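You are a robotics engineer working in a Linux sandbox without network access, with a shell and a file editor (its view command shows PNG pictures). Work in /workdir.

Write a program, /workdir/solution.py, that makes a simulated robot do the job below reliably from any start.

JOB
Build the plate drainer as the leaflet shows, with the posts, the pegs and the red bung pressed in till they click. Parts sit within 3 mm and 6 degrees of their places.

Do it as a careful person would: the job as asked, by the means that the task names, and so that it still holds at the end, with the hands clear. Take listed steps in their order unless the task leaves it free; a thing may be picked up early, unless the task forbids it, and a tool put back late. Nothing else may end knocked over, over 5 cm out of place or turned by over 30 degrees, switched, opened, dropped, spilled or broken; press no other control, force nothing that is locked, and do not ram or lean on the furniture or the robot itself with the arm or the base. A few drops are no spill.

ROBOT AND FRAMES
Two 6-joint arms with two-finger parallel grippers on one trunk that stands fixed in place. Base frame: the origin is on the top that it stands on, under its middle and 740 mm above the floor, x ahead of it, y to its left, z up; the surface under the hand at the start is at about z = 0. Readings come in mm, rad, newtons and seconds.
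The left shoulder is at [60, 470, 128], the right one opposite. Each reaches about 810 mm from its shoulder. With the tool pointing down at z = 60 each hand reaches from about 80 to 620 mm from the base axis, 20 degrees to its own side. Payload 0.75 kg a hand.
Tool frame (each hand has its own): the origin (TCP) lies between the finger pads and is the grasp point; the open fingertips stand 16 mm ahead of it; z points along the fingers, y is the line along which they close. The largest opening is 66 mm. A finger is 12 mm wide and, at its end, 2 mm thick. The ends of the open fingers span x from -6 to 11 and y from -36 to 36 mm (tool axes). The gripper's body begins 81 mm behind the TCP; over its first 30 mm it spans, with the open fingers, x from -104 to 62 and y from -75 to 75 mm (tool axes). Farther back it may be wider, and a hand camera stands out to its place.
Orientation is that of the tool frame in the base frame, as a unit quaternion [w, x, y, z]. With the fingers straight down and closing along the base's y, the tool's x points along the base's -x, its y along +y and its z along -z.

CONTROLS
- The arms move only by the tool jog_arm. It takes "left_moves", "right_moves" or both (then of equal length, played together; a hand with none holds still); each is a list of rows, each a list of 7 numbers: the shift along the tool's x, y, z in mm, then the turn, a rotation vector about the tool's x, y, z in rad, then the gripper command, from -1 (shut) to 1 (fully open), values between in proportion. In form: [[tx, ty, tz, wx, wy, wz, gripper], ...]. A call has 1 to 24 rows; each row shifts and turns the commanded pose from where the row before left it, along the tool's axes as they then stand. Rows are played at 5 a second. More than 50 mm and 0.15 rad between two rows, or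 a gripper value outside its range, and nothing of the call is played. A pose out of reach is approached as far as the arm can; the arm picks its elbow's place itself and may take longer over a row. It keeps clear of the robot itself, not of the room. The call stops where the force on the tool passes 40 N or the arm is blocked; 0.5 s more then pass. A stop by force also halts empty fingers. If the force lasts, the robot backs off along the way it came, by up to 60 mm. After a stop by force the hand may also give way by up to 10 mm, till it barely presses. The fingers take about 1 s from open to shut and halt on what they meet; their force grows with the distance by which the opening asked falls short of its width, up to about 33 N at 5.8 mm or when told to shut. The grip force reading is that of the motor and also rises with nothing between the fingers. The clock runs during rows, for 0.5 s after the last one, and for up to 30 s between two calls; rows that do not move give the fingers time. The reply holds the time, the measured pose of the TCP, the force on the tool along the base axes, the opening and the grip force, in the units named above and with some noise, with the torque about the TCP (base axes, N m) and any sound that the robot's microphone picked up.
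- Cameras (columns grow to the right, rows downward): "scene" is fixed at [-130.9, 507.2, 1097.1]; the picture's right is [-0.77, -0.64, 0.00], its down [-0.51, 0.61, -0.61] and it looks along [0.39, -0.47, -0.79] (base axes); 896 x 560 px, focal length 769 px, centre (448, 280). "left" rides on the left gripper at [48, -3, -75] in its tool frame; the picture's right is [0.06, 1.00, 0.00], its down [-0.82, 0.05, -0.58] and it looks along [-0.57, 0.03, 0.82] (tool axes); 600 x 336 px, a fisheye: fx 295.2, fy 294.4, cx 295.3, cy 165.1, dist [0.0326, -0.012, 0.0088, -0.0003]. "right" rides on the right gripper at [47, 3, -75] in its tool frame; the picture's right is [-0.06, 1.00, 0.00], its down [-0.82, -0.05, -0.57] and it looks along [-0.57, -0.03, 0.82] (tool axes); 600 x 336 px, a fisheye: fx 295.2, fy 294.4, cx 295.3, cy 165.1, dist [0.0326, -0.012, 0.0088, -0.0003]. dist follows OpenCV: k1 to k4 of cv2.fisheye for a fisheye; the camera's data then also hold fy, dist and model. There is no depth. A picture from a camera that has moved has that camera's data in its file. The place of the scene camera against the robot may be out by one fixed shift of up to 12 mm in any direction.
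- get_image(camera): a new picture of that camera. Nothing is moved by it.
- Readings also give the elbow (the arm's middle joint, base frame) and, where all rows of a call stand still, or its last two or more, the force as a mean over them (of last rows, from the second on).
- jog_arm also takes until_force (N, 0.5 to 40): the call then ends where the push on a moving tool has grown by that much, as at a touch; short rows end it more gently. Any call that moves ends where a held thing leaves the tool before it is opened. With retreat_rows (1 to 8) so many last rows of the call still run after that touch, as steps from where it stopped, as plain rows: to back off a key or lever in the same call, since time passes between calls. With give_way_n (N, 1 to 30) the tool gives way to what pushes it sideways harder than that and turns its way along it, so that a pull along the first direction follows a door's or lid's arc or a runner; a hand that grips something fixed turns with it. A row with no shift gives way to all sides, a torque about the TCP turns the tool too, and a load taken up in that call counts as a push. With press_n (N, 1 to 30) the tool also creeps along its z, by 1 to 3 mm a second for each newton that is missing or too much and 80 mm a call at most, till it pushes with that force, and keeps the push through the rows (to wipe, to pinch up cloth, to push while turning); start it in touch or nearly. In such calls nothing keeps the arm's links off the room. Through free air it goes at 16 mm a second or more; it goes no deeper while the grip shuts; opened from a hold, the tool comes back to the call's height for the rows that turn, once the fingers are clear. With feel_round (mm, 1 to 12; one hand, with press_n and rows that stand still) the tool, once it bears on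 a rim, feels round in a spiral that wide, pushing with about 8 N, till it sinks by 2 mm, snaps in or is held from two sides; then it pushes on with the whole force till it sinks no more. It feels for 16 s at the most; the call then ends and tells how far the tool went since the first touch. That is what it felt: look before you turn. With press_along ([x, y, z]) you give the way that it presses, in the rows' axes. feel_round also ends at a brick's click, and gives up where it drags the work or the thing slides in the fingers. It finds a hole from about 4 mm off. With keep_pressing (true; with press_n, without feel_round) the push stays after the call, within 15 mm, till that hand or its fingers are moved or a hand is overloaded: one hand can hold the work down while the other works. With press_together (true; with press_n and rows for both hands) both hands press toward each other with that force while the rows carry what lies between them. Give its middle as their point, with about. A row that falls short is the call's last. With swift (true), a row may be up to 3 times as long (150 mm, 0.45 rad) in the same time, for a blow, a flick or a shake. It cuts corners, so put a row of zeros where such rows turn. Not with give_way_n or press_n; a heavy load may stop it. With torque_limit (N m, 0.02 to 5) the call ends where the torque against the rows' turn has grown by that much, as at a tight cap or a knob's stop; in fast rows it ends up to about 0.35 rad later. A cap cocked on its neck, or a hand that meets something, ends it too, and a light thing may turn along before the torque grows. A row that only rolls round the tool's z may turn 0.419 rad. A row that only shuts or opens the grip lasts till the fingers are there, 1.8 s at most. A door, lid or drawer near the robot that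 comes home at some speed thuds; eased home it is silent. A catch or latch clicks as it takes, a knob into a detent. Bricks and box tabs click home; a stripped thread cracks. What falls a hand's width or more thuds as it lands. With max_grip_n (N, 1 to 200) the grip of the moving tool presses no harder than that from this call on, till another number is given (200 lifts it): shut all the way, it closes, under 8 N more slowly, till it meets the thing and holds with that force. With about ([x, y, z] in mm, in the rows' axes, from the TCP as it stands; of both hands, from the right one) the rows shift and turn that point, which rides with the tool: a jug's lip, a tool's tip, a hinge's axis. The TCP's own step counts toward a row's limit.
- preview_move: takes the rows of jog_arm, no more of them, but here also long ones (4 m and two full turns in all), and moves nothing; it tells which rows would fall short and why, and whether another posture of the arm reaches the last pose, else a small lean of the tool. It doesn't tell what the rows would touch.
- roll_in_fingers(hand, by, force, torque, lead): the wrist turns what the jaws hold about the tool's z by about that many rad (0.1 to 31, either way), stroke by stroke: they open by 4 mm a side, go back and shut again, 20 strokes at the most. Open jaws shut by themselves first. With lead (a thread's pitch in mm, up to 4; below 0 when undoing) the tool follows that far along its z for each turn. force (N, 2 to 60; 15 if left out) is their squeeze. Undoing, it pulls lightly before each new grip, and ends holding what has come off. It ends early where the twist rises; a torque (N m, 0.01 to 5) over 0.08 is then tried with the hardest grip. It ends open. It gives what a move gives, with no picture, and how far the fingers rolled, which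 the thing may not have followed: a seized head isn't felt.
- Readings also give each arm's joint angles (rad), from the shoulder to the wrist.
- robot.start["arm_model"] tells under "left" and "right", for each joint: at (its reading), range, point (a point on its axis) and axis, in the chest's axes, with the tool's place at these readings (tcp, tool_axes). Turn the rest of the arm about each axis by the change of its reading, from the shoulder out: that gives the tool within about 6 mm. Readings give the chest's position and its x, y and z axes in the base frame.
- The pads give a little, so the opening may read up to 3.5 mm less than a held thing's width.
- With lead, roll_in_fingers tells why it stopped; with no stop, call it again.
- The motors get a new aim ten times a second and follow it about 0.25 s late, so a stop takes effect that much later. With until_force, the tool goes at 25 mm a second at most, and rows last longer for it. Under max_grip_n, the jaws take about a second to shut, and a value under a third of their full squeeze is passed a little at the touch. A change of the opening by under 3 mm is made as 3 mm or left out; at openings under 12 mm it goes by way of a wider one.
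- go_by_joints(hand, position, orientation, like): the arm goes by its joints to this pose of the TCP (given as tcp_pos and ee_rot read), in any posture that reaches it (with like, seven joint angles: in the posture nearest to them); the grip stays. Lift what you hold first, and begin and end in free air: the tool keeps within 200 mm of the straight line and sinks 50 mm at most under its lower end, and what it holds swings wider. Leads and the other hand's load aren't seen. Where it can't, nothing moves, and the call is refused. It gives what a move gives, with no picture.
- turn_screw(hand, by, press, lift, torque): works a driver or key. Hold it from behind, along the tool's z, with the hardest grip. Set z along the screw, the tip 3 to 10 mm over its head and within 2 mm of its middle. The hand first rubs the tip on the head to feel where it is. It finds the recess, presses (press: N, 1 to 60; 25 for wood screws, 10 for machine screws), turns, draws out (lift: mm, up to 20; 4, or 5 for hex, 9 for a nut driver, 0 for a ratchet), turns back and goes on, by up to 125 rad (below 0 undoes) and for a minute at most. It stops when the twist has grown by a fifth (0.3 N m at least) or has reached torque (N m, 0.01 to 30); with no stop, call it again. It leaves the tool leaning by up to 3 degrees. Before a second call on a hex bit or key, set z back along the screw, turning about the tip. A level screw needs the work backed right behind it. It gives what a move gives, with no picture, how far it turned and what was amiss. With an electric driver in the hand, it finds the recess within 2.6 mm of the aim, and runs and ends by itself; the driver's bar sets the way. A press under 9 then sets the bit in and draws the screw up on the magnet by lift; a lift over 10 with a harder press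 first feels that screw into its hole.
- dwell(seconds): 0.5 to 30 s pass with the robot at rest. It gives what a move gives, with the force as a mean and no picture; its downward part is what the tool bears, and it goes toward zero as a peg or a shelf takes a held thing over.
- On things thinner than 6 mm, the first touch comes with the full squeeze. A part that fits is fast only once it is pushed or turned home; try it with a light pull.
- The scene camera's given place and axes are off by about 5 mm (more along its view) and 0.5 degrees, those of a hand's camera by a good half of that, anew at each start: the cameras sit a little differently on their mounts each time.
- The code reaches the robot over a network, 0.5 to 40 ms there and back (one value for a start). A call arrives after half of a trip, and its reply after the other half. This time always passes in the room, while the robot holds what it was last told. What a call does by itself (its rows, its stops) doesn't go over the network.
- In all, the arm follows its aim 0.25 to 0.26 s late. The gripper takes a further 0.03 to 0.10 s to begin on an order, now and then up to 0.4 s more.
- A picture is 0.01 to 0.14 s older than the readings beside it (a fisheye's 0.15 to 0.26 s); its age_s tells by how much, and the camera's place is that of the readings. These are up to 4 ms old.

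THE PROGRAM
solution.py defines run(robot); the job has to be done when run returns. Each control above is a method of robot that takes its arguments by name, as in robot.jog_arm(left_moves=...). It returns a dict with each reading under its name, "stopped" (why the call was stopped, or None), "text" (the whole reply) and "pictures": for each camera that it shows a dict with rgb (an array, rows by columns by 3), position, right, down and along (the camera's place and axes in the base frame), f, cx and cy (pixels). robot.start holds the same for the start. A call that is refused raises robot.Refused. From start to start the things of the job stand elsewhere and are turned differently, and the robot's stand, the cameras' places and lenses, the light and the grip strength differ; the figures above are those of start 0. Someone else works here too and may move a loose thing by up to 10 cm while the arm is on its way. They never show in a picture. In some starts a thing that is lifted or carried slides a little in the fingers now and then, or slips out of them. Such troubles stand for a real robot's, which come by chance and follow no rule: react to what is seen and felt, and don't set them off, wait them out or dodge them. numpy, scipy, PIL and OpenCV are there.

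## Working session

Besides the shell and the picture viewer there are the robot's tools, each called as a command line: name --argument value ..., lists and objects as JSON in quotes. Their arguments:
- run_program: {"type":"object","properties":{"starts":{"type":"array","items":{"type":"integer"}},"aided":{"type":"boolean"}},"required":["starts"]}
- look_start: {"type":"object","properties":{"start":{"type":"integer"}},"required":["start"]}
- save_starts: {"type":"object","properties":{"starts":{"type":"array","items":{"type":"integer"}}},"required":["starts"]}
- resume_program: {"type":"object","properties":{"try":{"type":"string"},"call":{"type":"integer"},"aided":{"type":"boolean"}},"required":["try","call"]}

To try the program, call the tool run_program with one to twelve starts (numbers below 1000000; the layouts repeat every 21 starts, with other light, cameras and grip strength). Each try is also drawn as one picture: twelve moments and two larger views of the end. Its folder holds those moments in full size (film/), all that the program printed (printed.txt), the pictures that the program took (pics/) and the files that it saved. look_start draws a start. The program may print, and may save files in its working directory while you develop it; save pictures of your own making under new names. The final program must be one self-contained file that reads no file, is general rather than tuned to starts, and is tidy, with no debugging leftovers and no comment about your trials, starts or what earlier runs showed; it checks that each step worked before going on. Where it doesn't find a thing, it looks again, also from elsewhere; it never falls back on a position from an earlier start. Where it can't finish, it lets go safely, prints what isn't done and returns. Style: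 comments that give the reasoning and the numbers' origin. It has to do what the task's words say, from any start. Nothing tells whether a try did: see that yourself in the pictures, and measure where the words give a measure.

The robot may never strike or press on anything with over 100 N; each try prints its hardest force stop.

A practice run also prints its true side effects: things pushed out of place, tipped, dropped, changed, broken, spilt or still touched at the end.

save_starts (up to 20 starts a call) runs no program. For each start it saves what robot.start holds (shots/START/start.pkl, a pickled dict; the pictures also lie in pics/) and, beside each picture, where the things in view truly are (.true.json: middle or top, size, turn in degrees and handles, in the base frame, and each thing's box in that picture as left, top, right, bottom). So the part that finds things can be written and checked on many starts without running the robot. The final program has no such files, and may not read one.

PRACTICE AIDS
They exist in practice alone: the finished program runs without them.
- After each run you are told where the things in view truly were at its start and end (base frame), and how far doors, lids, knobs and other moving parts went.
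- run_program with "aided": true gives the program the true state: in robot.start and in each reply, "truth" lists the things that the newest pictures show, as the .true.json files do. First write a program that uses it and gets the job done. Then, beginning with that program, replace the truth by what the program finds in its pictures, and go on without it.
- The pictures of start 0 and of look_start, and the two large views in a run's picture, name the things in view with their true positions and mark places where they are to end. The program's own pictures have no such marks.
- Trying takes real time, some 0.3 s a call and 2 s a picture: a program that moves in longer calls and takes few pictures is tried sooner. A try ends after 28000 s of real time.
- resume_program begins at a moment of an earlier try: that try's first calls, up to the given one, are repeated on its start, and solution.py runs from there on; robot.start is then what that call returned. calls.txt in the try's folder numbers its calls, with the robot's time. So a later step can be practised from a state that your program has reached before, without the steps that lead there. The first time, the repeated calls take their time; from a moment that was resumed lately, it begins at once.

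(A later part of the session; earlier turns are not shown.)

```bash
cd /workdir; cat src/30_photo*
```

```text
# ---------------------------------------------------------------------------------------------
# Pictures, and fitting a shape to the edges in one.
# ---------------------------------------------------------------------------------------------

class Fit:
    """A shape's pose in the camera's frame, how firmly the picture holds it, and how well it fits."""

    def __init__(self, place, information=np.zeros((6, 6)), count=0, support=0.0, on_edge=None):
        self.place, self.information = place, information
        self.count, self.support, self.on_edge = count, support, on_edge

    @property
    def merit(self):
        """Log odds against chance, which gives a support of up to 0.35. Some six points count as one."""
        return 0.38 * self.count * (self.support - 0.35)


def climb(draws, scores, sizes, stages):
    """Hill climbing by random steps. Returns several distinct leaders, the best first.

    `sizes` tells how far a unit of each coordinate moves the shape. A stage names the coarseness
    for `scores`, how far to scatter the leaders, how far apart to keep them and how many.
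    """
    random = np.random.default_rng(0)
    for coarseness, scatter, apart, count in stages:
        if scatter:
            more = np.repeat(draws, 1200 // len(draws), 0)
            draws = np.vstack([draws, more + random.normal(size=more.shape) * np.minimum(scatter / sizes, 0.6)])
        draws, leaders = draws[np.argsort(-scores(draws, coarseness))], []
        while len(draws) and len(leaders) < count:
            leaders.append(draws[0])
            draws = draws[np.linalg.norm((draws - draws[0]) * sizes, axis=1) > apart]
        draws = np.array(leaders)
    return draws


class Photo:
    def __init__(self, picture):
        self.focal = np.array([picture["f"], picture.get("fy", picture["f"])], float)
        self.centre = np.array([picture["cx"], picture["cy"]], float)
        self.bend = picture.get("dist")
        self.rgb = cv2.GaussianBlur(np.asarray(picture["rgb"], np.float32), (0, 0), 0.6)
        self.size = np.array(self.rgb.shape[1::-1])
        self.clear = np.zeros(self.rgb.shape[:2], np.uint8)
        self.clear[3:-3, 3:-3] = 1
        self.maps = {}

    def bent(self, angle):
        """OpenCV's fisheye model: the factor by which the lens stretches an angle off its axis."""
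        a, k = np.minimum(angle, 1.4) ** 2, self.bend
        return 1 + a * (k[0] + a * (k[1] + a * (k[2] + a * k[3])))

    def project(self, points):
        if self.bend is None:
            return points[..., :2] / np.maximum(points[..., 2:], 1e-3) * self.focal + self.centre
        off = np.hypot(points[..., 0], points[..., 1]) + 1e-9
        angle = np.arctan2(off, points[..., 2])
        return points[..., :2] * (angle * self.bent(angle) / off)[..., None] * self.focal + self.centre

    def rays(self, pixels):
        flat = (np.asarray(pixels, float) - self.centre) / self.focal
        if self.bend is None:
            return unit(np.concatenate([flat, np.ones_like(flat[..., :1])], -1))
        angle = off = np.linalg.norm(flat, axis=-1, keepdims=True) + 1e-9
        for _ in range(6):
            angle = off / self.bent(angle)
        return np.concatenate([flat * np.sin(angle) / off, np.cos(angle)], -1)

    def cover(self, corners, margin):
        """Rule out the part of the picture behind a convex body."""
        i, j = np.triu_indices(len(corners), 1)
        share = np.linspace(0, 1, 7)[:, None, None]
        pixels = self.project(corners[i] * share + corners[j] * (1 - share)).reshape(-1, 2)
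        hull = cv2.convexHull(pixels.round().astype(np.int32))
        cv2.fillConvexPoly(self.clear, hull, 0)
        cv2.polylines(self.clear, [hull], True, 0, 2 * margin)

    def shows(self, pixels):
        at = np.clip(pixels.round().astype(int), 0, self.size - 1)
        return self.clear[at[..., 1], at[..., 0]] > 0

    def edges(self, shape, place, others=()):
        """The shape's edge points in view: points, pixels, normals in the picture, cues, numbers."""
        eye = inverse(place)[:3, 3]
        point, tangent, side, cue, number = shape.facing(eye)
        seen = moved(place, point)
        pixel = self.project(seen)
        keep = np.flatnonzero(self.shows(pixel))
        keep = keep[~shape.hides(eye, point[keep], -0.2, 3.5)]
        for other, other_place in others:
            back = inverse(other_place)
            keep = keep[~other.hides(back[:3, 3], moved(back, seen[keep]), 1.0, 4.0)]
        point, pixel = point[keep], pixel[keep]
        along = unit(self.project(moved(place, point + 0.1 * tangent[keep])) - pixel)
        normal = along[:, ::-1] * (1, -1)
        inward = dots(normal, self.project(moved(place, point + 0.1 * side[keep])) - pixel)
        return point, pixel, normal * np.where(inward < 0, -1, 1)[:, None], cue[keep], number[keep]

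    def slopes(self, place, point):
        """How each point's pixel moves with a nudge of the shape: points x 2 x 6."""
        pixel = self.project(moved(place, point))
        by_shift = np.stack([self.project(moved(place, point + 0.01 * e)) - pixel for e in (X, Y, Z)], 2) / 0.01
        return np.concatenate([by_shift, np.cross(point[:, None], by_shift)], 2)

    @staticmethod
    def edginess(slope, level, cue):
        """Contrast per pixel, counted only where the colour changes the way the cue expects."""
        size = np.linalg.norm(slope, axis=-1) / (level.mean(-1) + 25)
        change = slope / (level + 25)
        agree = dots(change, CUES[cue]) / (np.linalg.norm(change, axis=-1) + 1e-6)
        return size * np.where(cue == ANY, 1.0, np.clip(agree / 0.2, 0, 1))

    def crossings(self, pixel, normal, cue, reach):
        """Along each normal: where edges cross it (px) and how clear each is (0 to 1)."""
        steps = np.arange(-reach - 1, reach + 1.01, 0.5)
        line = pixel[:, None] + normal[:, None] * steps[:, None]
        profile = 0
        for aside in (-1.2, 0, 1.2):
            at = (line + aside * (normal[:, ::-1] * (1, -1))[:, None]).astype(np.float32)
            profile = profile + cv2.remap(self.rgb, at, None, cv2.INTER_CUBIC, borderMode=cv2.BORDER_REPLICATE) / 3
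        slope = profile[:, 2:] - profile[:, :-2]
        level = cv2.blur(profile, (9, 1))[:, 1:-1]
        clear = self.edginess(slope, level, cue[:, None]) * self.shows(line[:, 1:-1])
        size = np.linalg.norm(slope, axis=2)
        before, here, after = size[:, :-2], size[:, 1:-1], size[:, 2:]
        peak = (here > before) & (here >= after)
        where = steps[2:-2] + 0.25 * peak * (before - after) / np.minimum(before - 2 * here + after, -1e-6)
        clear = clear[:, 1:-1] ** 2
        # The cameras' grain gives contrasts of about 0.02 a pixel; a plain edge gives 0.1 or more.
        return where, peak * clear / (clear + 0.06 ** 2)

    def fit(self, shape, guess, doubt, others=(), reach=6.0, start=None):
        """Pull a shape onto the edges within `reach` px, held by the guess and its covariance."""
        place = guess if start is None else start
        hold = np.linalg.inv(doubt)
        for span in (reach, max(3.0, reach / 2), 2.5):
            point, pixel, normal, cue, number = self.edges(shape, place, others)
            if len(point) < 6:
                return Fit(guess)
            rows = np.einsum("ni,nij->nj", normal, self.slopes(place, point))
            where, clear = self.crossings(pixel, normal, cue, span)
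            astray, step = six_of(inverse(guess) @ place), np.zeros(6)
            for width in np.geomspace(span * 0.6, max(0.7, span / 6), 6):
                miss = where - (rows @ step)[:, None]
                weights = clear * np.exp(-0.5 * (miss / width) ** 2)
                best = np.arange(len(point)), weights.argmax(1)
                # Neighbouring points share their errors, so each counts as good to 1.2 px only.
                weight = weights[best] / max(1.2, width) ** 2
                information = (rows.T * weight) @ rows
                step = np.linalg.solve(information + hold, rows.T @ (weight * where[best]) - hold @ astray)
            place = place @ nudge(step)
        on_edge = np.full(len(shape.samples), np.nan)
        on_edge[number] = weights[best]
        return Fit(place, information, len(point), weights[best].mean(), on_edge)

    def edge_map(self, cue, blur):
        """For 12 directions: how near each pixel is to an edge that suits the cue."""
        if (cue, blur) not in self.maps:
            small = cv2.resize(self.rgb, None, fx=0.5, fy=0.5, interpolation=cv2.INTER_AREA)
            clear = self.clear[::2, ::2][:small.shape[0], :small.shape[1]]
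            level = cv2.blur(small, (3, 3))
            dx, dy = (cv2.Sobel(small, -1, *d, scale=1 / 8) for d in ((1, 0), (0, 1)))
            angles = np.arange(12) * np.pi / 6
            layers = np.array([self.edginess(dx * np.cos(a) + dy * np.sin(a), level, cue) for a in angles])
            layers = layers * (layers > 0.88 * layers.max(0)) * clear
            layers = (layers ** 2 / (layers ** 2 + 0.08 ** 2)).astype(np.float32)
            disc = cv2.getStructuringElement(cv2.MORPH_ELLIPSE, (2 * blur - 1,) * 2)
            for layer in layers:
                layer[:] = cv2.GaussianBlur(cv2.dilate(layer, disc), (0, 0), 0.7 * blur)
                # Clutter has edges everywhere, so only what stands out from the surroundings counts.
                layer -= 0.7 * cv2.blur(layer, (8 * blur + 5,) * 2)
            self.maps[cue, blur] = layers * clear
        return self.maps[cue, blur]

    def search(self, shape, guess, doubt, others=(), tries=4000):
        """Find a shape whose pose is too unsure for fit(): score random poses, then fit the best."""
        point, pixel, normal, cue, _ = self.edges(shape, guess, others)
        if len(point) < 6:
            return Fit(guess)
        root = np.linalg.cholesky(doubt)
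        slopes = self.slopes(guess, point).reshape(-1, 6) @ root
        sizes, ways = np.linalg.eigh(slopes.T @ slopes / len(point))
        sizes = np.sqrt(np.maximum(sizes, 1e-9))    # px of movement for each independent way to err
        if sizes[-1] < 2.5:
            return self.fit(shape, guess, doubt, others)
        random = np.random.default_rng(0)
        some = random.permutation(len(point))[:220]
        point, cue = point[some], cue[some]
        layer = np.round(np.arctan2(normal[some, 1], normal[some, 0]) * 6 / np.pi).astype(int) % 12

        def scores(draws, blur):
            steps = draws @ ways.T @ root.T
            turned = Rotation.from_rotvec(steps[:, 3:]).as_matrix() @ point.T
            seen = moved(guess, turned.transpose(0, 2, 1) + steps[:, None, :3]).astype(np.float32)
            at = np.clip((self.project(seen) / 2 + 0.25).astype(int), 0, self.size // 2 - 1)
            total = sum(self.edge_map(c, blur)[layer[cue == c], at[:, cue == c, 1], at[:, cue == c, 0]].sum(1)
                        for c in np.unique(cue))
            return total / len(point) - 0.002 * (draws ** 2).sum(1)

        def odds(fit):
            # The guess is mostly right, but things do get knocked: its errors have long tails.
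            astray = np.linalg.solve(root, six_of(inverse(guess) @ fit.place))
            return fit.merit - 6 * np.log1p(astray @ astray / 6)

        best = climb(1.2 * random.normal(size=(tries, 6)), scores, sizes,
                     [(3, 0, 7.5, 25), (3, 4.0, 7.5, 15), (2, 2.5, 5, 8), (1, 1.5, 2.5, 5), (1, 0.8, 2.5, 3)])
        starts = [guess] + [guess @ nudge(root @ ways @ b) for b in best]
        return max((self.fit(shape, guess, doubt, others, 5.0, start) for start in starts), key=odds)

    @cached_property
    def tints(self):
        """Logarithms of blue over red, of green over their mean, and of brightness."""
        red, green, blue = np.log(np.maximum(self.rgb, 0) + 4).transpose(2, 0, 1)
        return np.dstack([blue - red, green - (red + blue) / 2, green])

    def against(self, wood):
        """The tints less those of the wood, which takes out the camera's colour cast and exposure."""
        unlike = abs(self.tints[..., 0] - wood[0]) + (self.clear == 0)
        return self.tints - np.r_[wood, np.median(self.tints[unlike <= max(0.1, np.percentile(unlike, 5)), 2])]

    def scan(self, table, bodies, halo, wood, swing):
        """Rough places on the table, as (score, pose), at which some points fall on their paints.

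        `bodies` maps paints to points; the `halo` points lie round them and should miss the paints.
        """
        tints, random, eye = self.against(wood).astype(np.float32), np.random.default_rng(0), inverse(table)
        maps, draws = [], []
        for paint, points in bodies.items():
            mask = cv2.inRange(tints, *paint) // 255 * self.clear
            layer = cv2.dilate(mask, np.ones((3, 3))).astype(np.float32)
            maps.append({blur: (cv2.GaussianBlur(layer, (0, 0), blur) - 0.5) * self.clear for blur in (1, 2)})
            # A draw supposes that a painted pixel shows one of the points, at a random heading.
            rays = self.rays(np.argwhere(mask)[:, ::-1]) @ eye[:3, :3].T
            rays = rays[rays[:, 2] < -eye[2, 3] / 800]
            if len(rays) < 12:
                return []
            ray, point, yaw = random.choice(rays, 6000), random.choice(points, 6000), random.uniform(-swing, swing, 6000)
            hit = eye[:3, 3] + ray * ((point[:, 2] - eye[2, 3]) / ray[:, 2])[:, None]
            draws.append(np.c_[(hit - Rotation.from_rotvec(np.outer(yaw, Z)).apply(point))[:, :2] / 100, yaw])
        samples = [random.choice(points, 48) for points in bodies.values()]

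        def pixels(draws, points):
            flat_ = 100 * (draws[:, :1] + 1j * draws[:, 1:2]) + np.exp(1j * draws[:, 2:]) * (points[:, 0] + 1j * points[:, 1])
            seen = moved(table, np.dstack([flat_.real, flat_.imag, points[:, 2] + 0 * flat_.real])).astype(np.float32)
            return tuple(np.clip(self.project(seen).round().astype(int), 0, self.size - 1).transpose(2, 0, 1)[::-1])

        def scores(draws, blur):
            around = pixels(draws, halo)
            return np.mean([layers[blur][pixels(draws, points)].mean(1) - 0.6 * layers[blur][around].mean(1)
                            for layers, points in zip(maps, samples)], 0) - (abs(wrap(draws[:, 2])) > swing)

        sizes = np.array([100, 100, np.hypot(halo[:, 0], halo[:, 1]).mean()])
        best = climb(np.vstack(draws), scores, sizes, [(2, 0, 25, 30), (2, 12, 25, 15), (1, 5, 25, 8), (1, 2, 30, 4)])
        return [(score, on_table(100 * x, 100 * y, yaw)) for score, (x, y, yaw) in zip(scores(best, 1), best)]
```

```bash
cd /workdir; cat src/35_hand* src/40_parts*
```

```text
# ---------------------------------------------------------------------------------------------
# The gripper, in the tool's frame. A finger's points are given from the plane of its pad.
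# ---------------------------------------------------------------------------------------------

OPEN = 66.0
PAD_X, TIP_Z = 3.5, 16.0        # the middle of the fingertips' ends
# Two convex bodies that together cover a finger as its camera sees it: blade and knuckle.
FINGER_BODIES = [
    np.array([(8.5, 0, 16), (-1, 0, 16), (8.8, 2.5, 16), (21, 32, -47), (-28, 7.5, -57), (-22, 45, -57), (15, 8, -57)]),
    np.array([(x, y, z) for y in (6, 26) for x, z in ((29, -52), (26, -46), (18, -46), (24, -62), (10, -70))])]


def finger_outline(gap):
    """The three edges of each fingertip that stand out dark against the room."""
    s, to_camera = Shape(), np.array([0.5, 0, -0.9])
    for side in (1, -1):
        mirror, pad = np.array([1, side, 1]), side * gap / 2 * Y
        for a, b, inward in (((8.8, 3.1, 14.9), (14.9, 18, -16.9), -Z), ((7.8, -0.1, 15.9), (-0.7, -0.1, 15.9), Y),
                             ((-0.7, -0.1, 15.9), (-20.7, 5.5, -36.9), Y)):
            s.add(*s.between(a * mirror + pad, b * mirror + pad, 1.5), to_camera, -to_camera - inward * mirror, 0, DARK)
    return s


@cache
def hand_balls(gap):
    """Balls (x, y, z, radius) that fill the gripper, for keeping it off things."""
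    balls = []
    for z in (14.5, 12, 9, 5, 0, -7, -16, -27, -40, -54):
        back = TIP_Z - z
        inner, outer = 0.1 * max(back - 10, 0), 2.5 + 0.42 * back
        radius, half = (outer - inner) / 2, 4.5 + 0.34 * back
        for x in np.linspace(radius - half, half - radius, max(2, int(half / radius) + 1)):
            balls += [(x + PAD_X - 0.03 * back, side * (gap / 2 + inner + radius), z, radius) for side in (1, -1)]
    balls += [(x, y, -94, 15) for x in (-12, 12) for y in range(-60, 61, 15)]           # the fingers' slide
    balls += [(0, 0, z, 34) for z in (-115, -145, -175, -200)]                           # motor and wrist
    balls += [(50, 0, -80, 15), (34, 0, -95, 15)]                                        # camera
    balls += [(-50, 0, -140, 22), (-82, 0, -116, 28), (-90, 0, -140, 30)]                # bracket
    return np.array(balls)


# ---------------------------------------------------------------------------------------------
# The kit. Dimensions were measured on close-up pictures. Each part's origin is the middle of
# its foot. The base's x runs from the drain to the caddy, its y toward the pegs.
# ---------------------------------------------------------------------------------------------

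FLOOR = 6.0                                                     # the base's inner floor
HOOP_XS = [-96.0 + 26 * i for i in range(6)]
LEG, HOOP_TOP = 45.0, 93.0                                      # half the span; the top bar's axis
PEG_SOCKETS = [(70.0, 48.0), (108.0, 48.0)]
CORNERS = [(-134.0, 84.0), (-134.0, -84.0), (134.0, 84.0), (134.0, -84.0)]
DRAIN = (-128.0, 0.0)
FENCE = (90.0, -32.0)


def base_shape():
    s = Shape()
    s.frame(150, 100, 19.7, Z, 1, BLUISH, step=7)
    s.frame(147.1, 97.1, 19.7, Z, -1, BRIGHT, step=7)
    s.frame(150, 100, 0, -Z, 1, BLUISH, step=9)
    s.solid_walls(150, 100, 3, 20)
    s.solid_box((-150, -100, 0), (150, 100, FLOOR))
    s.frame(32.8, 39.8, 21.7, Z, 1, BRIGHT, FENCE)
    s.frame(30.1, 37.1, 21.7, Z, -1, BRIGHT, FENCE)
    s.solid_walls(33, 40, 3, 22, FENCE)
    for x in HOOP_XS[:5]:
        for side in (1, -1):
            s.line((x + 13 + side * 1.15, -55, 11), (x + 13 + side * 1.15, 55, 11), Z, side * X, BRIGHT, 12)
    # Sockets: place, height, outer radius, bore's radius. Each bore has a chamfer 1.1 mm deep.
    sockets = ([(x, y, 32, 7.4, 2.8) for x in HOOP_XS for y in (LEG, -LEG)] + [(*DRAIN, 16, 11.5, 7.1)]
               + [(*p, 26, 8.4, 4.1) for p in PEG_SOCKETS] + [(*p, 28, 10.5, 6.0) for p in CORNERS])
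    for x, y, top, outer, bore in sockets:
        s.ring((x, y, top), outer, (0, 1), (1, 0), BRIGHT)
        s.ring((x, y, top - 1.1), bore, (-1, 1), (-1, 0), BRIGHT, 12)
        s.outline((x, y, FLOOR + 1), (x, y, top - 2), outer, ANY, 6)
        s.solid_bar((x, y, 0), (x, y, top - 1.6), outer)
    return s


def stand_shape():
    """The wooden stand that the hoops and the divider come in; its origin is under the hoops."""
    s = Shape()
    s.box(106.2, 56.2, 0, 32, ANY, (-14.7, 0), 7)
    for side in (1, -1):
        s.box(2.6, 26.9, 32, 52, ANY, (-105 + side * 5.3, 0))
    return s


def block_shape():
    """The wooden block that the posts and the pegs come in."""
    s = Shape()
    s.box(65, 38, 0, 23, ANY)
    return s


def hoop_shape():
    s, bend = Shape(), np.linspace(0, np.pi / 2, 5)
    half = np.vstack([(0, LEG + 0.2, 0), (0, LEG - 17.8, HOOP_TOP - 18) + 18 * np.c_[0 * bend, np.cos(bend), np.sin(bend)]])
    wire = np.vstack([half, half[::-1] * (1, -1, 1)])
    for a, b in zip(wire, wire[1:]):
        s.outline(a, b, 2.25, PALE)
        s.solid_bar(a, b, 2.5)
    for side in (1, -1):
        s.ring((0, side * (LEG + 0.2), 0), 2.1, (0, -1), (1, 0), PALE, 8)
    return s


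def divider_shape():
    s, half = Shape(), np.array([(0, 25.3, 0), (0, 25.3, 82.5), (0, 13.1, 97.9)])
    rim = np.vstack([half, half[::-1] * (1, -1, 1), half[:1]])
    for a, b in zip(rim, rim[1:]):
        for side in (1, -1):
            s.line(a + side * 1.9 * X, b + side * 1.9 * X, side * X, np.cross(b - a, X), YELLOWISH, 3)
    for y, z in ((25.3, 82.5), (21.2, 87.6), (17.2, 92.8), (13.1, 97.9)):
        s.solid_box((-1.9, -y, 0), (1.9, y, z))
    return s


def caddy_shape():
    s = Shape()
    s.frame(28.8, 35.8, 84.7, Z, 1, GREENISH, step=3)
    s.frame(26.2, 33.2, 84.7, Z, -1, BRIGHT, step=3)
    s.frame(28.8, 35.8, 0, -Z, 1, GREENISH, step=4)
    s.upright_edges(28.8, 35.8, 1, 84, GREENISH)
    s.solid_walls(28.8, 35.8, 2.6, 84.7)
    s.solid_box((-28.8, -35.8, 0), (28.8, 35.8, 3))
    return s


def post_shape():
    s = Shape()
    s.drum(5.9, 0, 18, ANY, (1, 0), 3)          # spigot
    s.drum(7.95, 18, 88, ANY)
    s.drum(3.9, 88, 110, ANY, (0, 1), 3)        # pin
    return s


def peg_shape():
    s = Shape()
    s.drum(4, 0, 18, TEALISH, (1, 0), 3)        # spigot
    s.drum(6.05, 18, 112, TEALISH, (1, 0))
    s.drum(8.4, 112, 122.5, TEALISH, (1, 1), 3)
    s.ring(126 * Z, 5, (0, 1), (1, 1), TEALISH, 12)
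    s.solid_bar(122 * Z, 126 * Z, 5)
    return s


def bung_shape():
    s = Shape()
    s.drum(6.9, 0, 6.8, REDDISH, (1, 0), 2)     # plug
    s.drum(11, 6.8, 10, REDDISH, (1, 1), 1.5)   # flange
    s.drum(6.5, 10, 23.6, REDDISH, (0, 0), 2)   # knob
    s.ring(24.7 * Z, 5.3, (0, 1), (1, 1), REDDISH, 20)
    return s


def rail_shape(half, cue):
    s, neck = Shape(), half - 7.8
    for side in (1, -1):
        eye = side * half * X
        for z, way in ((9.7, 1), (0, -1)):
            s.line((-neck, side * 6.15, z), (neck, side * 6.15, z), way * Z, side * Y, cue)
            s.ring(eye + z * Z, 9.85, (0, way), (1, 0), cue, 24, lambda out: out[:, 0] * side > -0.7)
        s.ring(eye + 9.7 * Z, 5.85, (0, 1), (-1, 1), cue)
        s.ring(eye + 8.3 * Z, 4.3, (-1, 1), (-1, 0), cue)
        s.outline(eye + Z, eye + 9 * Z, 9.85, cue, 3)
        s.solid_bar(eye, eye + 9.7 * Z, 9.85)
    s.solid_box((-neck, -6.15, 0), (neck, 6.15, 9.7))
    return s


def leaflet_shape():
    """A board 433 by 300 mm that leans back by 27 degrees; its origin is under its lower edge."""
    s, up = Shape(), np.array([138.0, 0, 267])
    face = np.cross(up, Y)
    for a, b, out in ((-216 * Y, 216 * Y, -up), (up - 216 * Y, up + 216 * Y, up), (216 * Y, up + 216 * Y, Y),
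                      (-216 * Y, up - 216 * Y, -Y)):
        s.line(a, b, face, unit(out) - 5 * unit(face), BRIGHT, 9)
    for share in np.linspace(0, 1, 15)[1:]:
        s.solid_box((up[0] * share - 5, -216, 0), (200, 216, up[2] * share))
    return s


def room_shape():
    """The table's far right corner, and the walls that stand 10 mm beyond its edges."""
    s = Shape()
    s.line((-560, 0, 0), (-10, 0, 0), Z, -5 * Z - Y, YELLOWISH, 9)
    s.line((0, 10, 0), (0, 900, 0), Z, -5 * Z + X, YELLOWISH, 9)
    s.solid_box((10, -2000, 0), (2000, 2000, 2000))
    s.solid_box((-2000, -2000, 0), (2000, -10, 2000))
    return s


def trunk_shape():
    """The camera's mast and the feet of both arms, in the base frame."""
    s = Shape()
    s.solid_bar(0 * Z, 75 * Z, 58)
    s.solid_bar(0 * Z, 900 * Z, 32)
    for side in (1, -1):
        foot = np.array([60, side * 470, 0])
        s.solid_bar(foot, foot + 20 * Z, 112)
        s.solid_bar(foot, foot + 85 * Z, 75)
    return s


class Grasp:
    """A way to hold a part: `point` lies between the pads, `depth` mm from their ends."""

    def __init__(self, point, depth, width, yaw=0.0, pitch=0.0, roll=0.0, cost=0.0, spare=12.0):
        self.tool = pose(point, pointing(yaw, pitch, roll)) @ shift(-PAD_X, 0, depth - TIP_Z)
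        self.width, self.cost = width, cost + (abs(pitch) + abs(roll)) / 30
        # Room for an error of some millimetres, but the fingers stay slim between neighbours.
        self.opening = min(width + spare, OPEN)


# Paints: the lowest and highest tints (see Photo.tints) against the table's wood, with a margin
# for shade and glare.
GREY = (0.2, -0.15, -1.2), (0.7, 0.1, 0.8)
BLACK = (0.16, -0.15, -3.0), (0.7, 0.1, -0.25)
WHITE = (0.15, -0.15, 0.1), (0.7, 0.1, 3.0)
BLUE = (0.62, -0.25, -3.0), (3.0, 0.1, 3.0)
TEAL = (0.5, 0.12, -3.0), (3.0, 0.55, 3.0)
GREEN = (-0.1, 0.28, -3.0), (0.65, 3.0, 3.0)
YELLOW = (-3.0, 0.15, -3.0), (-0.3, 3.0, 3.0)
RED = (-3.0, -3.0, -3.0), (0.2, -0.22, 3.0)


class Kind:
    """A sort of thing.

    turns: how many ways round it looks the same. tips: the points that must meet its seat.
    grasps: holds good enough to fit it. offers: more holds, good only for bringing it nearer.
    presses: where the shut fingers bear on it, if it has to click. berth: extra room to give it.
    """

    def __init__(self, name, shape, paint=None, turns=1, tips=((0, 0, 0),), grasps=(), offers=(), presses=(), berth=0.0):
        self.name, self.shape, self.paint, self.tips, self.berth = name, shape, paint, np.array(tips, float), berth
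        self.turns = [spin(Z, 2 * np.pi * i / turns) for i in range(turns)]
        self.grasps, self.offers, self.presses = list(grasps), list(offers), list(presses)
        # Points that show the paint: a little inside the edges, and low enough to have table behind.
        points = shape.samples[shape.samples[:, 2] < 130, :3]
        self.painted = 0.95 * points + 0.05 * shape.bounds.mean(0)


def tip_down(height, pitch, width):
    """A hold on an upright axis with the fingertips' lowest corner at a given height."""
    return Grasp((height + 4.75 * np.sin(pitch * DEG)) * Z, 0, width, pitch=pitch, spare=10)


def rail_kind(name, half, cue, paint):
    grasps = [Grasp((x * half, 0, 5), 3.2 - abs(pitch) / 16, 12.3, pitch=pitch, cost=abs(x) * 4)
              for x in (0, -0.25, 0.25, -0.5, 0.5) for pitch in (0, 12, 24, 36, -15, -30)]
    # Leaning sideways, the fingers pinch it across its corners: for a rail by a wall or far off.
    offers = [Grasp((x * half, 0, 5.2), 1.5 - abs(pitch) / 12, 13.5, 0, pitch, roll, abs(x) * 2, 6)
              for x in (0, -0.6, 0.6) for pitch in (0, 20, -20) for roll in (14, -14, 26, -26)]
    return Kind(name, rail_shape(half, cue), paint, 2, [(half, 0, 0), (-half, 0, 0)], grasps, offers)


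BASE = Kind("base", base_shape(), GREY)
STAND = Kind("stand", stand_shape())
BLOCK = Kind("block", block_shape())
LEAFLET = Kind("leaflet", leaflet_shape(), WHITE, berth=6)
ROOM = Kind("room", room_shape(), berth=6)
TRUNK = Kind("trunk", trunk_shape(), berth=6)
BUNG = Kind("bung", bung_shape(), RED, 24, grasps=[tip_down(12, pitch, 13) for pitch in (0, 12, 24)],
            offers=[tip_down(12, pitch, 13) for pitch in (36, 48)],
            presses=[tip_down(10.5, pitch, 13) for pitch in (0, 12, 24)])
PEG = Kind("peg", peg_shape(), TEAL, 24,
           grasps=[Grasp(z * Z, 12, 12, pitch=pitch) for z, pitch in ((80, 0), (76, 12), (66, 22), (90, 42))]
           + [Grasp(117 * Z, 7, 16.8, pitch=pitch, cost=1.5) for pitch in (0, 15, 30)],
           presses=[tip_down(126, pitch, 0) for pitch in (0, 10)])
POST = Kind("post", post_shape(), None, 24,
            grasps=[Grasp(z * Z, 12, 16, pitch=pitch) for z, pitch in ((70, 0), (70, 12), (70, 24), (70, 36), (52, 44))],
            presses=[tip_down(88.5, pitch, 7.8) for pitch in (0, 12, 24, 36)])
# A round wire may be taken from the side as well, which lengthens the arm's reach and shows a leg.
HOOP = Kind("hoop", hoop_shape(), WHITE, 2, [(0, LEG, 0), (0, -LEG, 0)],
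            [Grasp((0, y, HOOP_TOP), 9, 5, 90, pitch, side * roll) for y, pitch in ((-18, -4), (-10, -12))
             for roll in (15, 27, 38, 48, 56) for side in (1, -1)],
            [Grasp((0, side * LEG, 58), 10, 5, 90, -side * pitch) for pitch in (55, 70, 85) for side in (1, -1)])
DIVIDER = Kind("divider", divider_shape(), YELLOW, 2, [(0, 25, 0), (0, -25, 0)],
               [Grasp((0, y, 90), 4, 3.8, 90, pitch) for y, pitch in ((-6, 0), (-3, -10), (0, -20), (-6, 15))],
               [Grasp((0, side * 14, 48), 6, 3.8, 90, -side * pitch) for pitch in (55, 70, 85) for side in (1, -1)]
               + [Grasp(48 * Z, 10, 50.6, 0, pitch) for pitch in (60, 75)])
CADDY = Kind("caddy", caddy_shape(), GREEN, 2, [(29, 36, 0), (-29, -36, 0), (29, -36, 0), (-29, 36, 0)],
             [Grasp((0, -12, 72), 8, 58, 90, pitch) for pitch in (0, -12, 15, -25, 30)]
             + [Grasp((side * 27.5, -16, 77), 8, 2.6, 90, pitch, cost=0.8) for side in (1, -1) for pitch in (0, -12, 15, 30)]
             + [Grasp((-8, side * 34.5, 77), 8, 2.6, 0, pitch, cost=0.9) for side in (1, -1) for pitch in (0, -12, 15, 30)])
LONG_RAIL = rail_kind("long rail", 134, BLUISH, BLUE)
SHORT_RAIL = rail_kind("short rail", 84, DARK, BLACK)

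# How the parts come, nearest to the base first.
PACKED = {STAND: [(HOOP, shift(75 - 30 * i, 0, 4)) for i in range(6)] + [(DIVIDER, shift(-105, 0, 32))],
          BLOCK: [(PEG, shift(x, 20, 5)) for x in (0, 45)]
                 + [(POST, shift(x, y, 5)) for x, y in ((-45, 20), (-45, -20), (0, -20), (45, -20))]}
```

```bash
cd /workdir; kill -- -$(cat /tmp/bash_jobs.1000/9805e8eee64c/pid); cat src/55_arm*
```

```text
# ---------------------------------------------------------------------------------------------
# An arm: its kinematics, the errors of these, and moves that allow for the joints' friction.
# ---------------------------------------------------------------------------------------------

class Trouble(Exception):
    """A step did not work out; the caller may try it another way."""


class Chain:
    """The arm as robot.start describes it: six revolute joints."""

    JOINTS = [0, 1, 3, 4, 5, 6]     # the third entry of the readings is no joint

    def __init__(self, start, side):
        model, chest = start["arm_model"][side], pose(start["chest position"])
        self.home, self.limits = np.array(model["at"])[self.JOINTS], np.array(model["range"])[self.JOINTS]
        self.axes = unit(np.array(model["axis"])[self.JOINTS])
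        self.points = moved(chest, np.array(model["point"])[self.JOINTS])
        self.tool = chest @ pose(model["tcp"], Rotation.from_matrix(np.transpose(model["tool_axes"])).as_matrix())

    def forward(self, angles):
        """The tool's pose, and each joint's axis and a point on it."""
        turned, shifted, axes, points = np.eye(3), np.zeros(3), np.zeros((6, 3)), np.zeros((6, 3))
        for i in range(6):
            axes[i], points[i] = turned @ self.axes[i], turned @ self.points[i] + shifted
            turned = turned @ rotation(self.axes[i] * (angles[i] - self.home[i]))
            shifted = points[i] - turned @ self.points[i]
        return pose(shifted, turned) @ self.tool, axes, points

    def slopes(self, angles):
        """The tool's pose and its Jacobian (base axes)."""
        tool, axes, points = self.forward(angles)
        return tool, np.vstack([np.cross(axes, tool[:3, 3] - points).T, axes.T])


def pose_error(goal, now):
    return np.r_[goal[:3, 3] - now[:3, 3], cv2.Rodrigues(goal[:3, :3] @ now[:3, :3].T)[0].ravel()]


def blend(a, b, share):
    error = pose_error(b, a) * share
    return pose(a[:3, 3] + error[:3], rotation(error[3:]) @ a[:3, :3])


class HandPhoto(Photo):
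    def __init__(self, picture, arm):
        super().__init__(picture)
        self.arm, self.angles = arm, arm.angles.copy()

    @property
    def camera(self):
        return self.arm.true_pose(self.angles) @ self.arm.mount


class Arm:
    # What the readings don't know, as standard deviations: where the arm's foot stands, the
    # joints' zeros, the gripper's seat on the wrist, and the sag of shoulder, elbow and wrist.
    ERRORS = np.r_[[5] * 3, [0.6 * DEG] * 3, np.array([3, 3, 3, 4, 4, 4]) * DEG, [0.7] * 3, [0.4 * DEG] * 3,
                   [0.5 * DEG] * 3]
    # How far a joint's command must lead it before it moves (rad), from small reversing steps.
    SLACK = np.array([1.8, 11.5, 5.5, 1.6, 2.5, 1.8]) * 1e-3
    # With a straighter elbow, friction alone reads as 40 N and stops the move.
    STRAIGHTEST = 0.5
    # Torque (N mm) for each rad that a joint lags, from pressing on the table.
    STIFFNESS = np.array([260, 260, 260, 40, 40, 40]) * 1e3

    def __init__(self, robot, side):
        self.robot, self.side, self.chain = robot, side, Chain(robot.start, side)
        self.errors = np.zeros(len(self.ERRORS))
        self.opening, self.sounds, self.grasp, self.last_photo, self.wood = OPEN, "", None, None, None
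        self.read(robot.start)
        self.command, self.way = self.angles.copy(), np.zeros(6)
        self.given_mount = self.mount = inverse(self.chain.tool) @ camera_pose(robot.start["pictures"][side])

    def refined(self, angles, measured, rounding):
        """Joint angles that square rounded ones with the tool's measured pose."""
        tool, slopes = self.chain.slopes(angles)
        weighed = slopes.T / np.array([0.12] * 3 + [1e-3] * 3) ** 2
        return angles + np.linalg.solve(weighed @ slopes + np.eye(6) / rounding ** 2, weighed @ pose_error(measured, tool))

    def read(self, reply):
        w, x, y, z = reply[self.side + "_ee_rot"]
        measured = pose(reply[self.side + "_tcp_pos"], Rotation.from_quat([x, y, z, w]).as_matrix())
        self.angles = self.refined(np.array(reply[self.side + "_joint angles"])[Chain.JOINTS], measured, 6e-4)
        self.gap = reply[self.side + "_finger_gap"]
        self.push = reply.get(self.side + "_mean force", reply[self.side + "_contact_force"])[2]

    def true_frames(self, angles, errors):
        """As Chain.forward, with the errors allowed for."""
        tool, axes, points = self.chain.forward(angles)
        # Sag grows with how far the hand stands out from a joint, here in units of 400 mm.
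        out = tool[:3, 3] - 100 * tool[:3, 2] - points
        levers = (out[:, 0] * axes[:, 1] - out[:, 1] * axes[:, 0]) / 400
        bent = angles + errors[6:12]
        bent[[1, 2, 4]] += errors[18:] * levers[[1, 2, 4]]
        tool, axes, points = self.chain.forward(bent)
        foot = shift(*self.chain.points[0]) @ nudge(errors[:6]) @ shift(*-self.chain.points[0])
        return foot @ tool @ nudge(errors[12:18]), axes @ foot[:3, :3].T, moved(foot, points)

    def true_pose(self, angles):
        return self.true_frames(angles, self.errors)[0]

    def error_slopes(self, angles):
        """How each error nudges the tool, in the tool's frame."""
        back, steps = inverse(self.true_pose(angles)), self.errors + 1e-4 * np.eye(len(self.errors))
        return np.transpose([six_of(back @ self.true_frames(angles, errors)[0]) for errors in steps]) / 1e-4

    @property
    def place(self):
        return self.true_pose(self.angles)

    def balls(self, angles, in_hand):
        """Balls that fill the arm's links, followed by those given in the tool's frame."""
        tool, axes, points = self.true_frames(angles, self.errors)
        shoulder, elbow, wrist = points[[1, 2, 4]]
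        # The upper arm is an L, 300 mm up and 60 mm ahead, with the elbow's motor in its corner.
        corner = shoulder + rotation(-axes[1] * np.arctan(60 / 300)) @ (elbow - shoulder) * 0.98
        links = np.vstack([np.linspace([*shoulder, 30], [*corner, 50], 7)[3:], np.linspace([*elbow, 46], [*wrist, 32], 8)])
        return np.vstack([links, moved_balls(tool, in_hand)])

    def posture(self, goal):
        """Joint angles for a tool pose, elbow up and wrist unflipped, by the nominal geometry."""
        shoulder, elbow, wrist = self.chain.points[[1, 2, 4]]
        upper, fore = np.linalg.norm(elbow - shoulder), np.linalg.norm(wrist - elbow)
        out = goal[:3, 3] - goal[:3, 2] * np.linalg.norm(self.chain.tool[:3, 3] - wrist) - shoulder
        far = np.linalg.norm(out)
        if not 150 < far < upper + fore - 2:
            return None

        def arm_angles(v):
            d = np.linalg.norm(v)
            rise = np.arcsin(v[2] / d) + np.arccos((upper ** 2 + d ** 2 - fore ** 2) / (2 * upper * d))
            bend = np.arccos((d ** 2 - upper ** 2 - fore ** 2) / (2 * upper * fore))
            return np.array([np.arctan2(v[1], v[0]) * self.chain.axes[0, 2], -rise, bend])

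        angles = self.chain.home.copy()
        angles[:3] += arm_angles(out) - arm_angles(wrist - shoulder)
        angles[3:5] = 0, self.chain.home[4]
        _, axes, points = self.chain.forward(angles)
        forearm = unit(points[4] - points[2])
        under = np.cross(axes[4], forearm)
        level = self.chain.home[4] - np.arccos(unit(wrist - elbow) @ self.chain.tool[:3, 2])
        angles[3] = np.arctan2(np.cross(under, goal[:3, 2]) @ axes[3], under @ goal[:3, 2])
        angles[4] = level + np.arccos(np.clip(forearm @ goal[:3, 2], -1, 1))
        tool, axes, _ = self.chain.forward(angles)
        angles[5] = wrap(angles[5] + np.arctan2(np.cross(tool[:3, 0], goal[:3, 0]) @ axes[5], tool[:3, 0] @ goal[:3, 0]))
        return angles

    def solve(self, goal, seed=None):
        """Joint readings at which the tool truly stands at a pose, or None if it is out of reach."""
        angles = self.posture(goal) if seed is None else seed.copy()
        if angles is None:
            return None
        for _ in range(12):
            error = pose_error(goal, self.true_pose(angles))
            if abs(error[:3]).max() < 0.03 and abs(error[3:]).max() < 2e-4:
                return angles
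            step = np.linalg.lstsq(self.chain.slopes(angles + self.errors[6:12])[1], error, rcond=None)[0]
            angles += step / max(1, abs(step).max() / 0.4)
        return None

    def ease(self, angles):
        """How far (rad) a posture is from the joints' ends, a straight elbow and a straight wrist."""
        if angles is None:
            return -1.0
        ends = np.minimum(angles - self.chain.limits[:, 0], self.chain.limits[:, 1] - angles).min()
        return min(ends - 0.1, angles[2] - self.STRAIGHTEST, angles[4] - 0.25)

    def play(self, commands, **options):
        """Send joint commands as rows of jog_arm, one row each."""
        grip = float(np.clip(2 * self.opening / OPEN - 1, -1, 1))
        for first in range(0, len(commands), 24):
            rows, here = [], self.chain.forward(self.command)[0]
            for command in commands[first:first + 24]:
                there = self.chain.forward(command)[0]
                rows.append([*six_of(inverse(here) @ there).tolist(), grip])
                here, self.command = there, command.copy()
            reply = self.robot.jog_arm(**{self.side + "_moves": rows}, **options)
            self.read(reply)
            self.sounds += reply["text"]
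            if reply["stopped"]:
                self.command, self.way = self.angles.copy(), np.zeros(6)
                raise Trouble(f"the {self.side} arm {reply['stopped']}")

    def rows_between(self, first, last, speed):
        """Even steps of the joints that jog_arm accepts: 50 mm and 0.15 rad a row, five a second."""
        count = 1
        while True:
            steps = np.linspace(first, last, count + 1)
            poses = [self.chain.forward(step)[0] for step in steps]
            moves = np.array([pose_error(b, a) for a, b in zip(poses, poses[1:])])
            excess = max(np.linalg.norm(moves[:, :3], axis=1).max() / min(48, speed / 5 + 15),
                         np.linalg.norm(moves[:, 3:], axis=1).max() / 0.145, abs(steps[1] - first).max() / 0.2)
            if excess <= 1:
                return list(steps[1:])
            count = max(count + 1, int(count * excess))

    def lag(self, angles, way):
        """How far the commands lead the joints, which came to a posture going up (1) or down (-1)."""
        tool, _, points = self.chain.forward(angles)
        # The shoulder's friction and sag grow with how far out it holds the hand.
        lever = np.hypot(*(tool[:2, 3] - 100 * tool[:2, 2] - points[1, :2])) / 400
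        lag = way * self.SLACK
        lag[1] = (lag[1] - 0.018) * lever + 0.012
        return lag

    def follow(self, path, speed=200.0):
        """Run through joint postures. Each command leads by the slack in the way its joint goes."""
        before, commands = self.angles.copy(), []
        here, command, way = self.angles.copy(), self.command.copy(), np.zeros(6)
        for posture in path:
            going = abs(posture - here) > 6e-4
            way[going], here[going] = np.sign(posture - here)[going], posture[going]
            goal = np.where(going, posture + self.lag(posture, way), command)
            rows = self.rows_between(command, goal, speed)
            # The motors lag by a good row, so a long run rests for one lest it cut the next corner.
            commands += rows + [goal] * (len(rows) > 1)
            command = goal
        self.play(commands + [command] * (len(rows) == 1))
        # Rows are only steps, so the true command is unknown: infer it from where the joints rest.
        slid = (way != 0) & (abs(self.angles - before) > 1.5e-3)
        self.way[slid] = way[slid]
        in_band = np.clip(self.command, *(self.angles + self.lag(self.angles, np.full(6, w)) for w in (-1, 1)))
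        inferred = np.where(slid, self.angles + self.lag(self.angles, self.way), in_band)
        # Stick and slip scatter the joints by about 4 mrad, and that much is not to be learnt from.
        self.command = inferred + np.clip(0.4 * (self.command - inferred), -0.003, 0.003)

    def line(self, goals, speed=200.0, start=None):
        """The postures along straight lines through tool poses, a row's time apart."""
        angles = self.angles if start is None else start
        here, path = self.true_pose(angles), []
        for goal in goals:
            error = pose_error(goal, here)
            count = int(np.ceil(max(np.linalg.norm(error[:3]) / (speed / 5), np.linalg.norm(error[3:]) / 0.12, 0.1)))
            for i in range(count):
                angles = self.solve(blend(here, goal, (i + 1) / count), angles)
                if self.ease(angles) < -0.09:
                    raise Trouble(f"a way is out of the {self.side} arm's reach")
                path.append(angles)
            here = goal
        return path

    def go(self, *goals, speed=200.0):
        self.follow(self.line(goals, speed), speed)

    def creep(self, goal, points):
        """A small step to a pose that puts the given points of the tool's frame first, tilt last."""
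        place, slopes = self.place, self.chain.slopes(self.angles + self.errors[6:12])[1]
        weights, levers = np.array([3.0, 3.0, 1.2]), moved(place, points) - place[:3, 3]
        rows = [weights[:, None] * (slopes[:3] + np.cross(slopes[3:].T, lever).T) for lever in levers]
        rows = np.vstack(rows + [80 * slopes[3:]])
        wanted = np.r_[(weights * (moved(goal, points) - moved(place, points))).ravel(), 80 * pose_error(goal, place)[3:]]
        damping = np.full(6, 20.0)
        step = np.linalg.solve(rows.T @ rows + np.diag(damping ** 2), rows.T @ wanted)
        # The shoulder jumps by some 8 mrad when it turns back, so it is not asked for less.
        if step[1] * self.way[1] < 0 and abs(step[1]) < 0.008:
            damping[1] = 1e5
            step = np.linalg.solve(rows.T @ rows + np.diag(damping ** 2), rows.T @ wanted)
        self.follow([self.angles + step], 50)

    def bear_down(self, reference, more):
        """Push down harder by so many newtons, with the tool kept over a reference pose.

        Merely aiming deeper would swing the tool forward, since the wrist follows its command
        while shoulder and elbow lag. So each joint is led by the torque that it has to add.
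        """
        slopes, astray = self.chain.slopes(self.angles)[1], pose_error(reference, self.place) * (1, 1, 0, 1, 1, 1)
        command = self.command + 0.5 * np.linalg.solve(slopes, astray) - more * slopes[2] / self.STIFFNESS
        self.play(self.rows_between(self.command, command, 40) + [command] * 2)

    def open_to(self, opening, **options):
        self.opening = opening
        self.play([self.command] * 2, **options)

    def photograph(self):
        picture = self.robot.get_image(camera=self.side)["pictures"][self.side]
        # A resting arm creeps toward its command, so the picture's own pose is the newest reading.
        self.angles = self.refined(self.angles, camera_pose(picture) @ inverse(self.given_mount), 3e-3)
        photo = HandPhoto(picture, self)
        for body in FINGER_BODIES:
            for side in (1, -1):
                photo.cover(moved(inverse(self.mount), (body + self.gap / 2 * Y) * (1, side, 1)), 3)
        if self.wood is None:
            # An arm's first picture is mostly table, and nearly all the rest is bluer than that.
            tints = photo.tints[photo.clear > 0]
            blueness = np.percentile(tints[:, 0], 25)
            self.wood = blueness, np.median(tints[abs(tints[:, 0] - blueness) < 0.05, 1])
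        self.last_photo = photo
        return photo

    def imagine(self, angles):
        """A stand-in for the picture that another posture would give: same lens, same fingers."""
        photo = copy.copy(self.last_photo)
        photo.angles = angles
        return photo

    def find_fingers(self):
        """The camera sits some millimetres off its given place: measure that on the fingertips."""
        photo = Photo(self.robot.start["pictures"][self.side])
        fit = photo.search(finger_outline(self.gap), inverse(self.mount), spread(2.5, 0.4), tries=1500)
        if fit.support > 0.6:
            self.mount = inverse(fit.place)


def camera_pose(picture):
    axes = np.transpose([picture["right"], picture["down"], picture["along"]])
    return pose(picture["position"], Rotation.from_matrix(axes).as_matrix())
```

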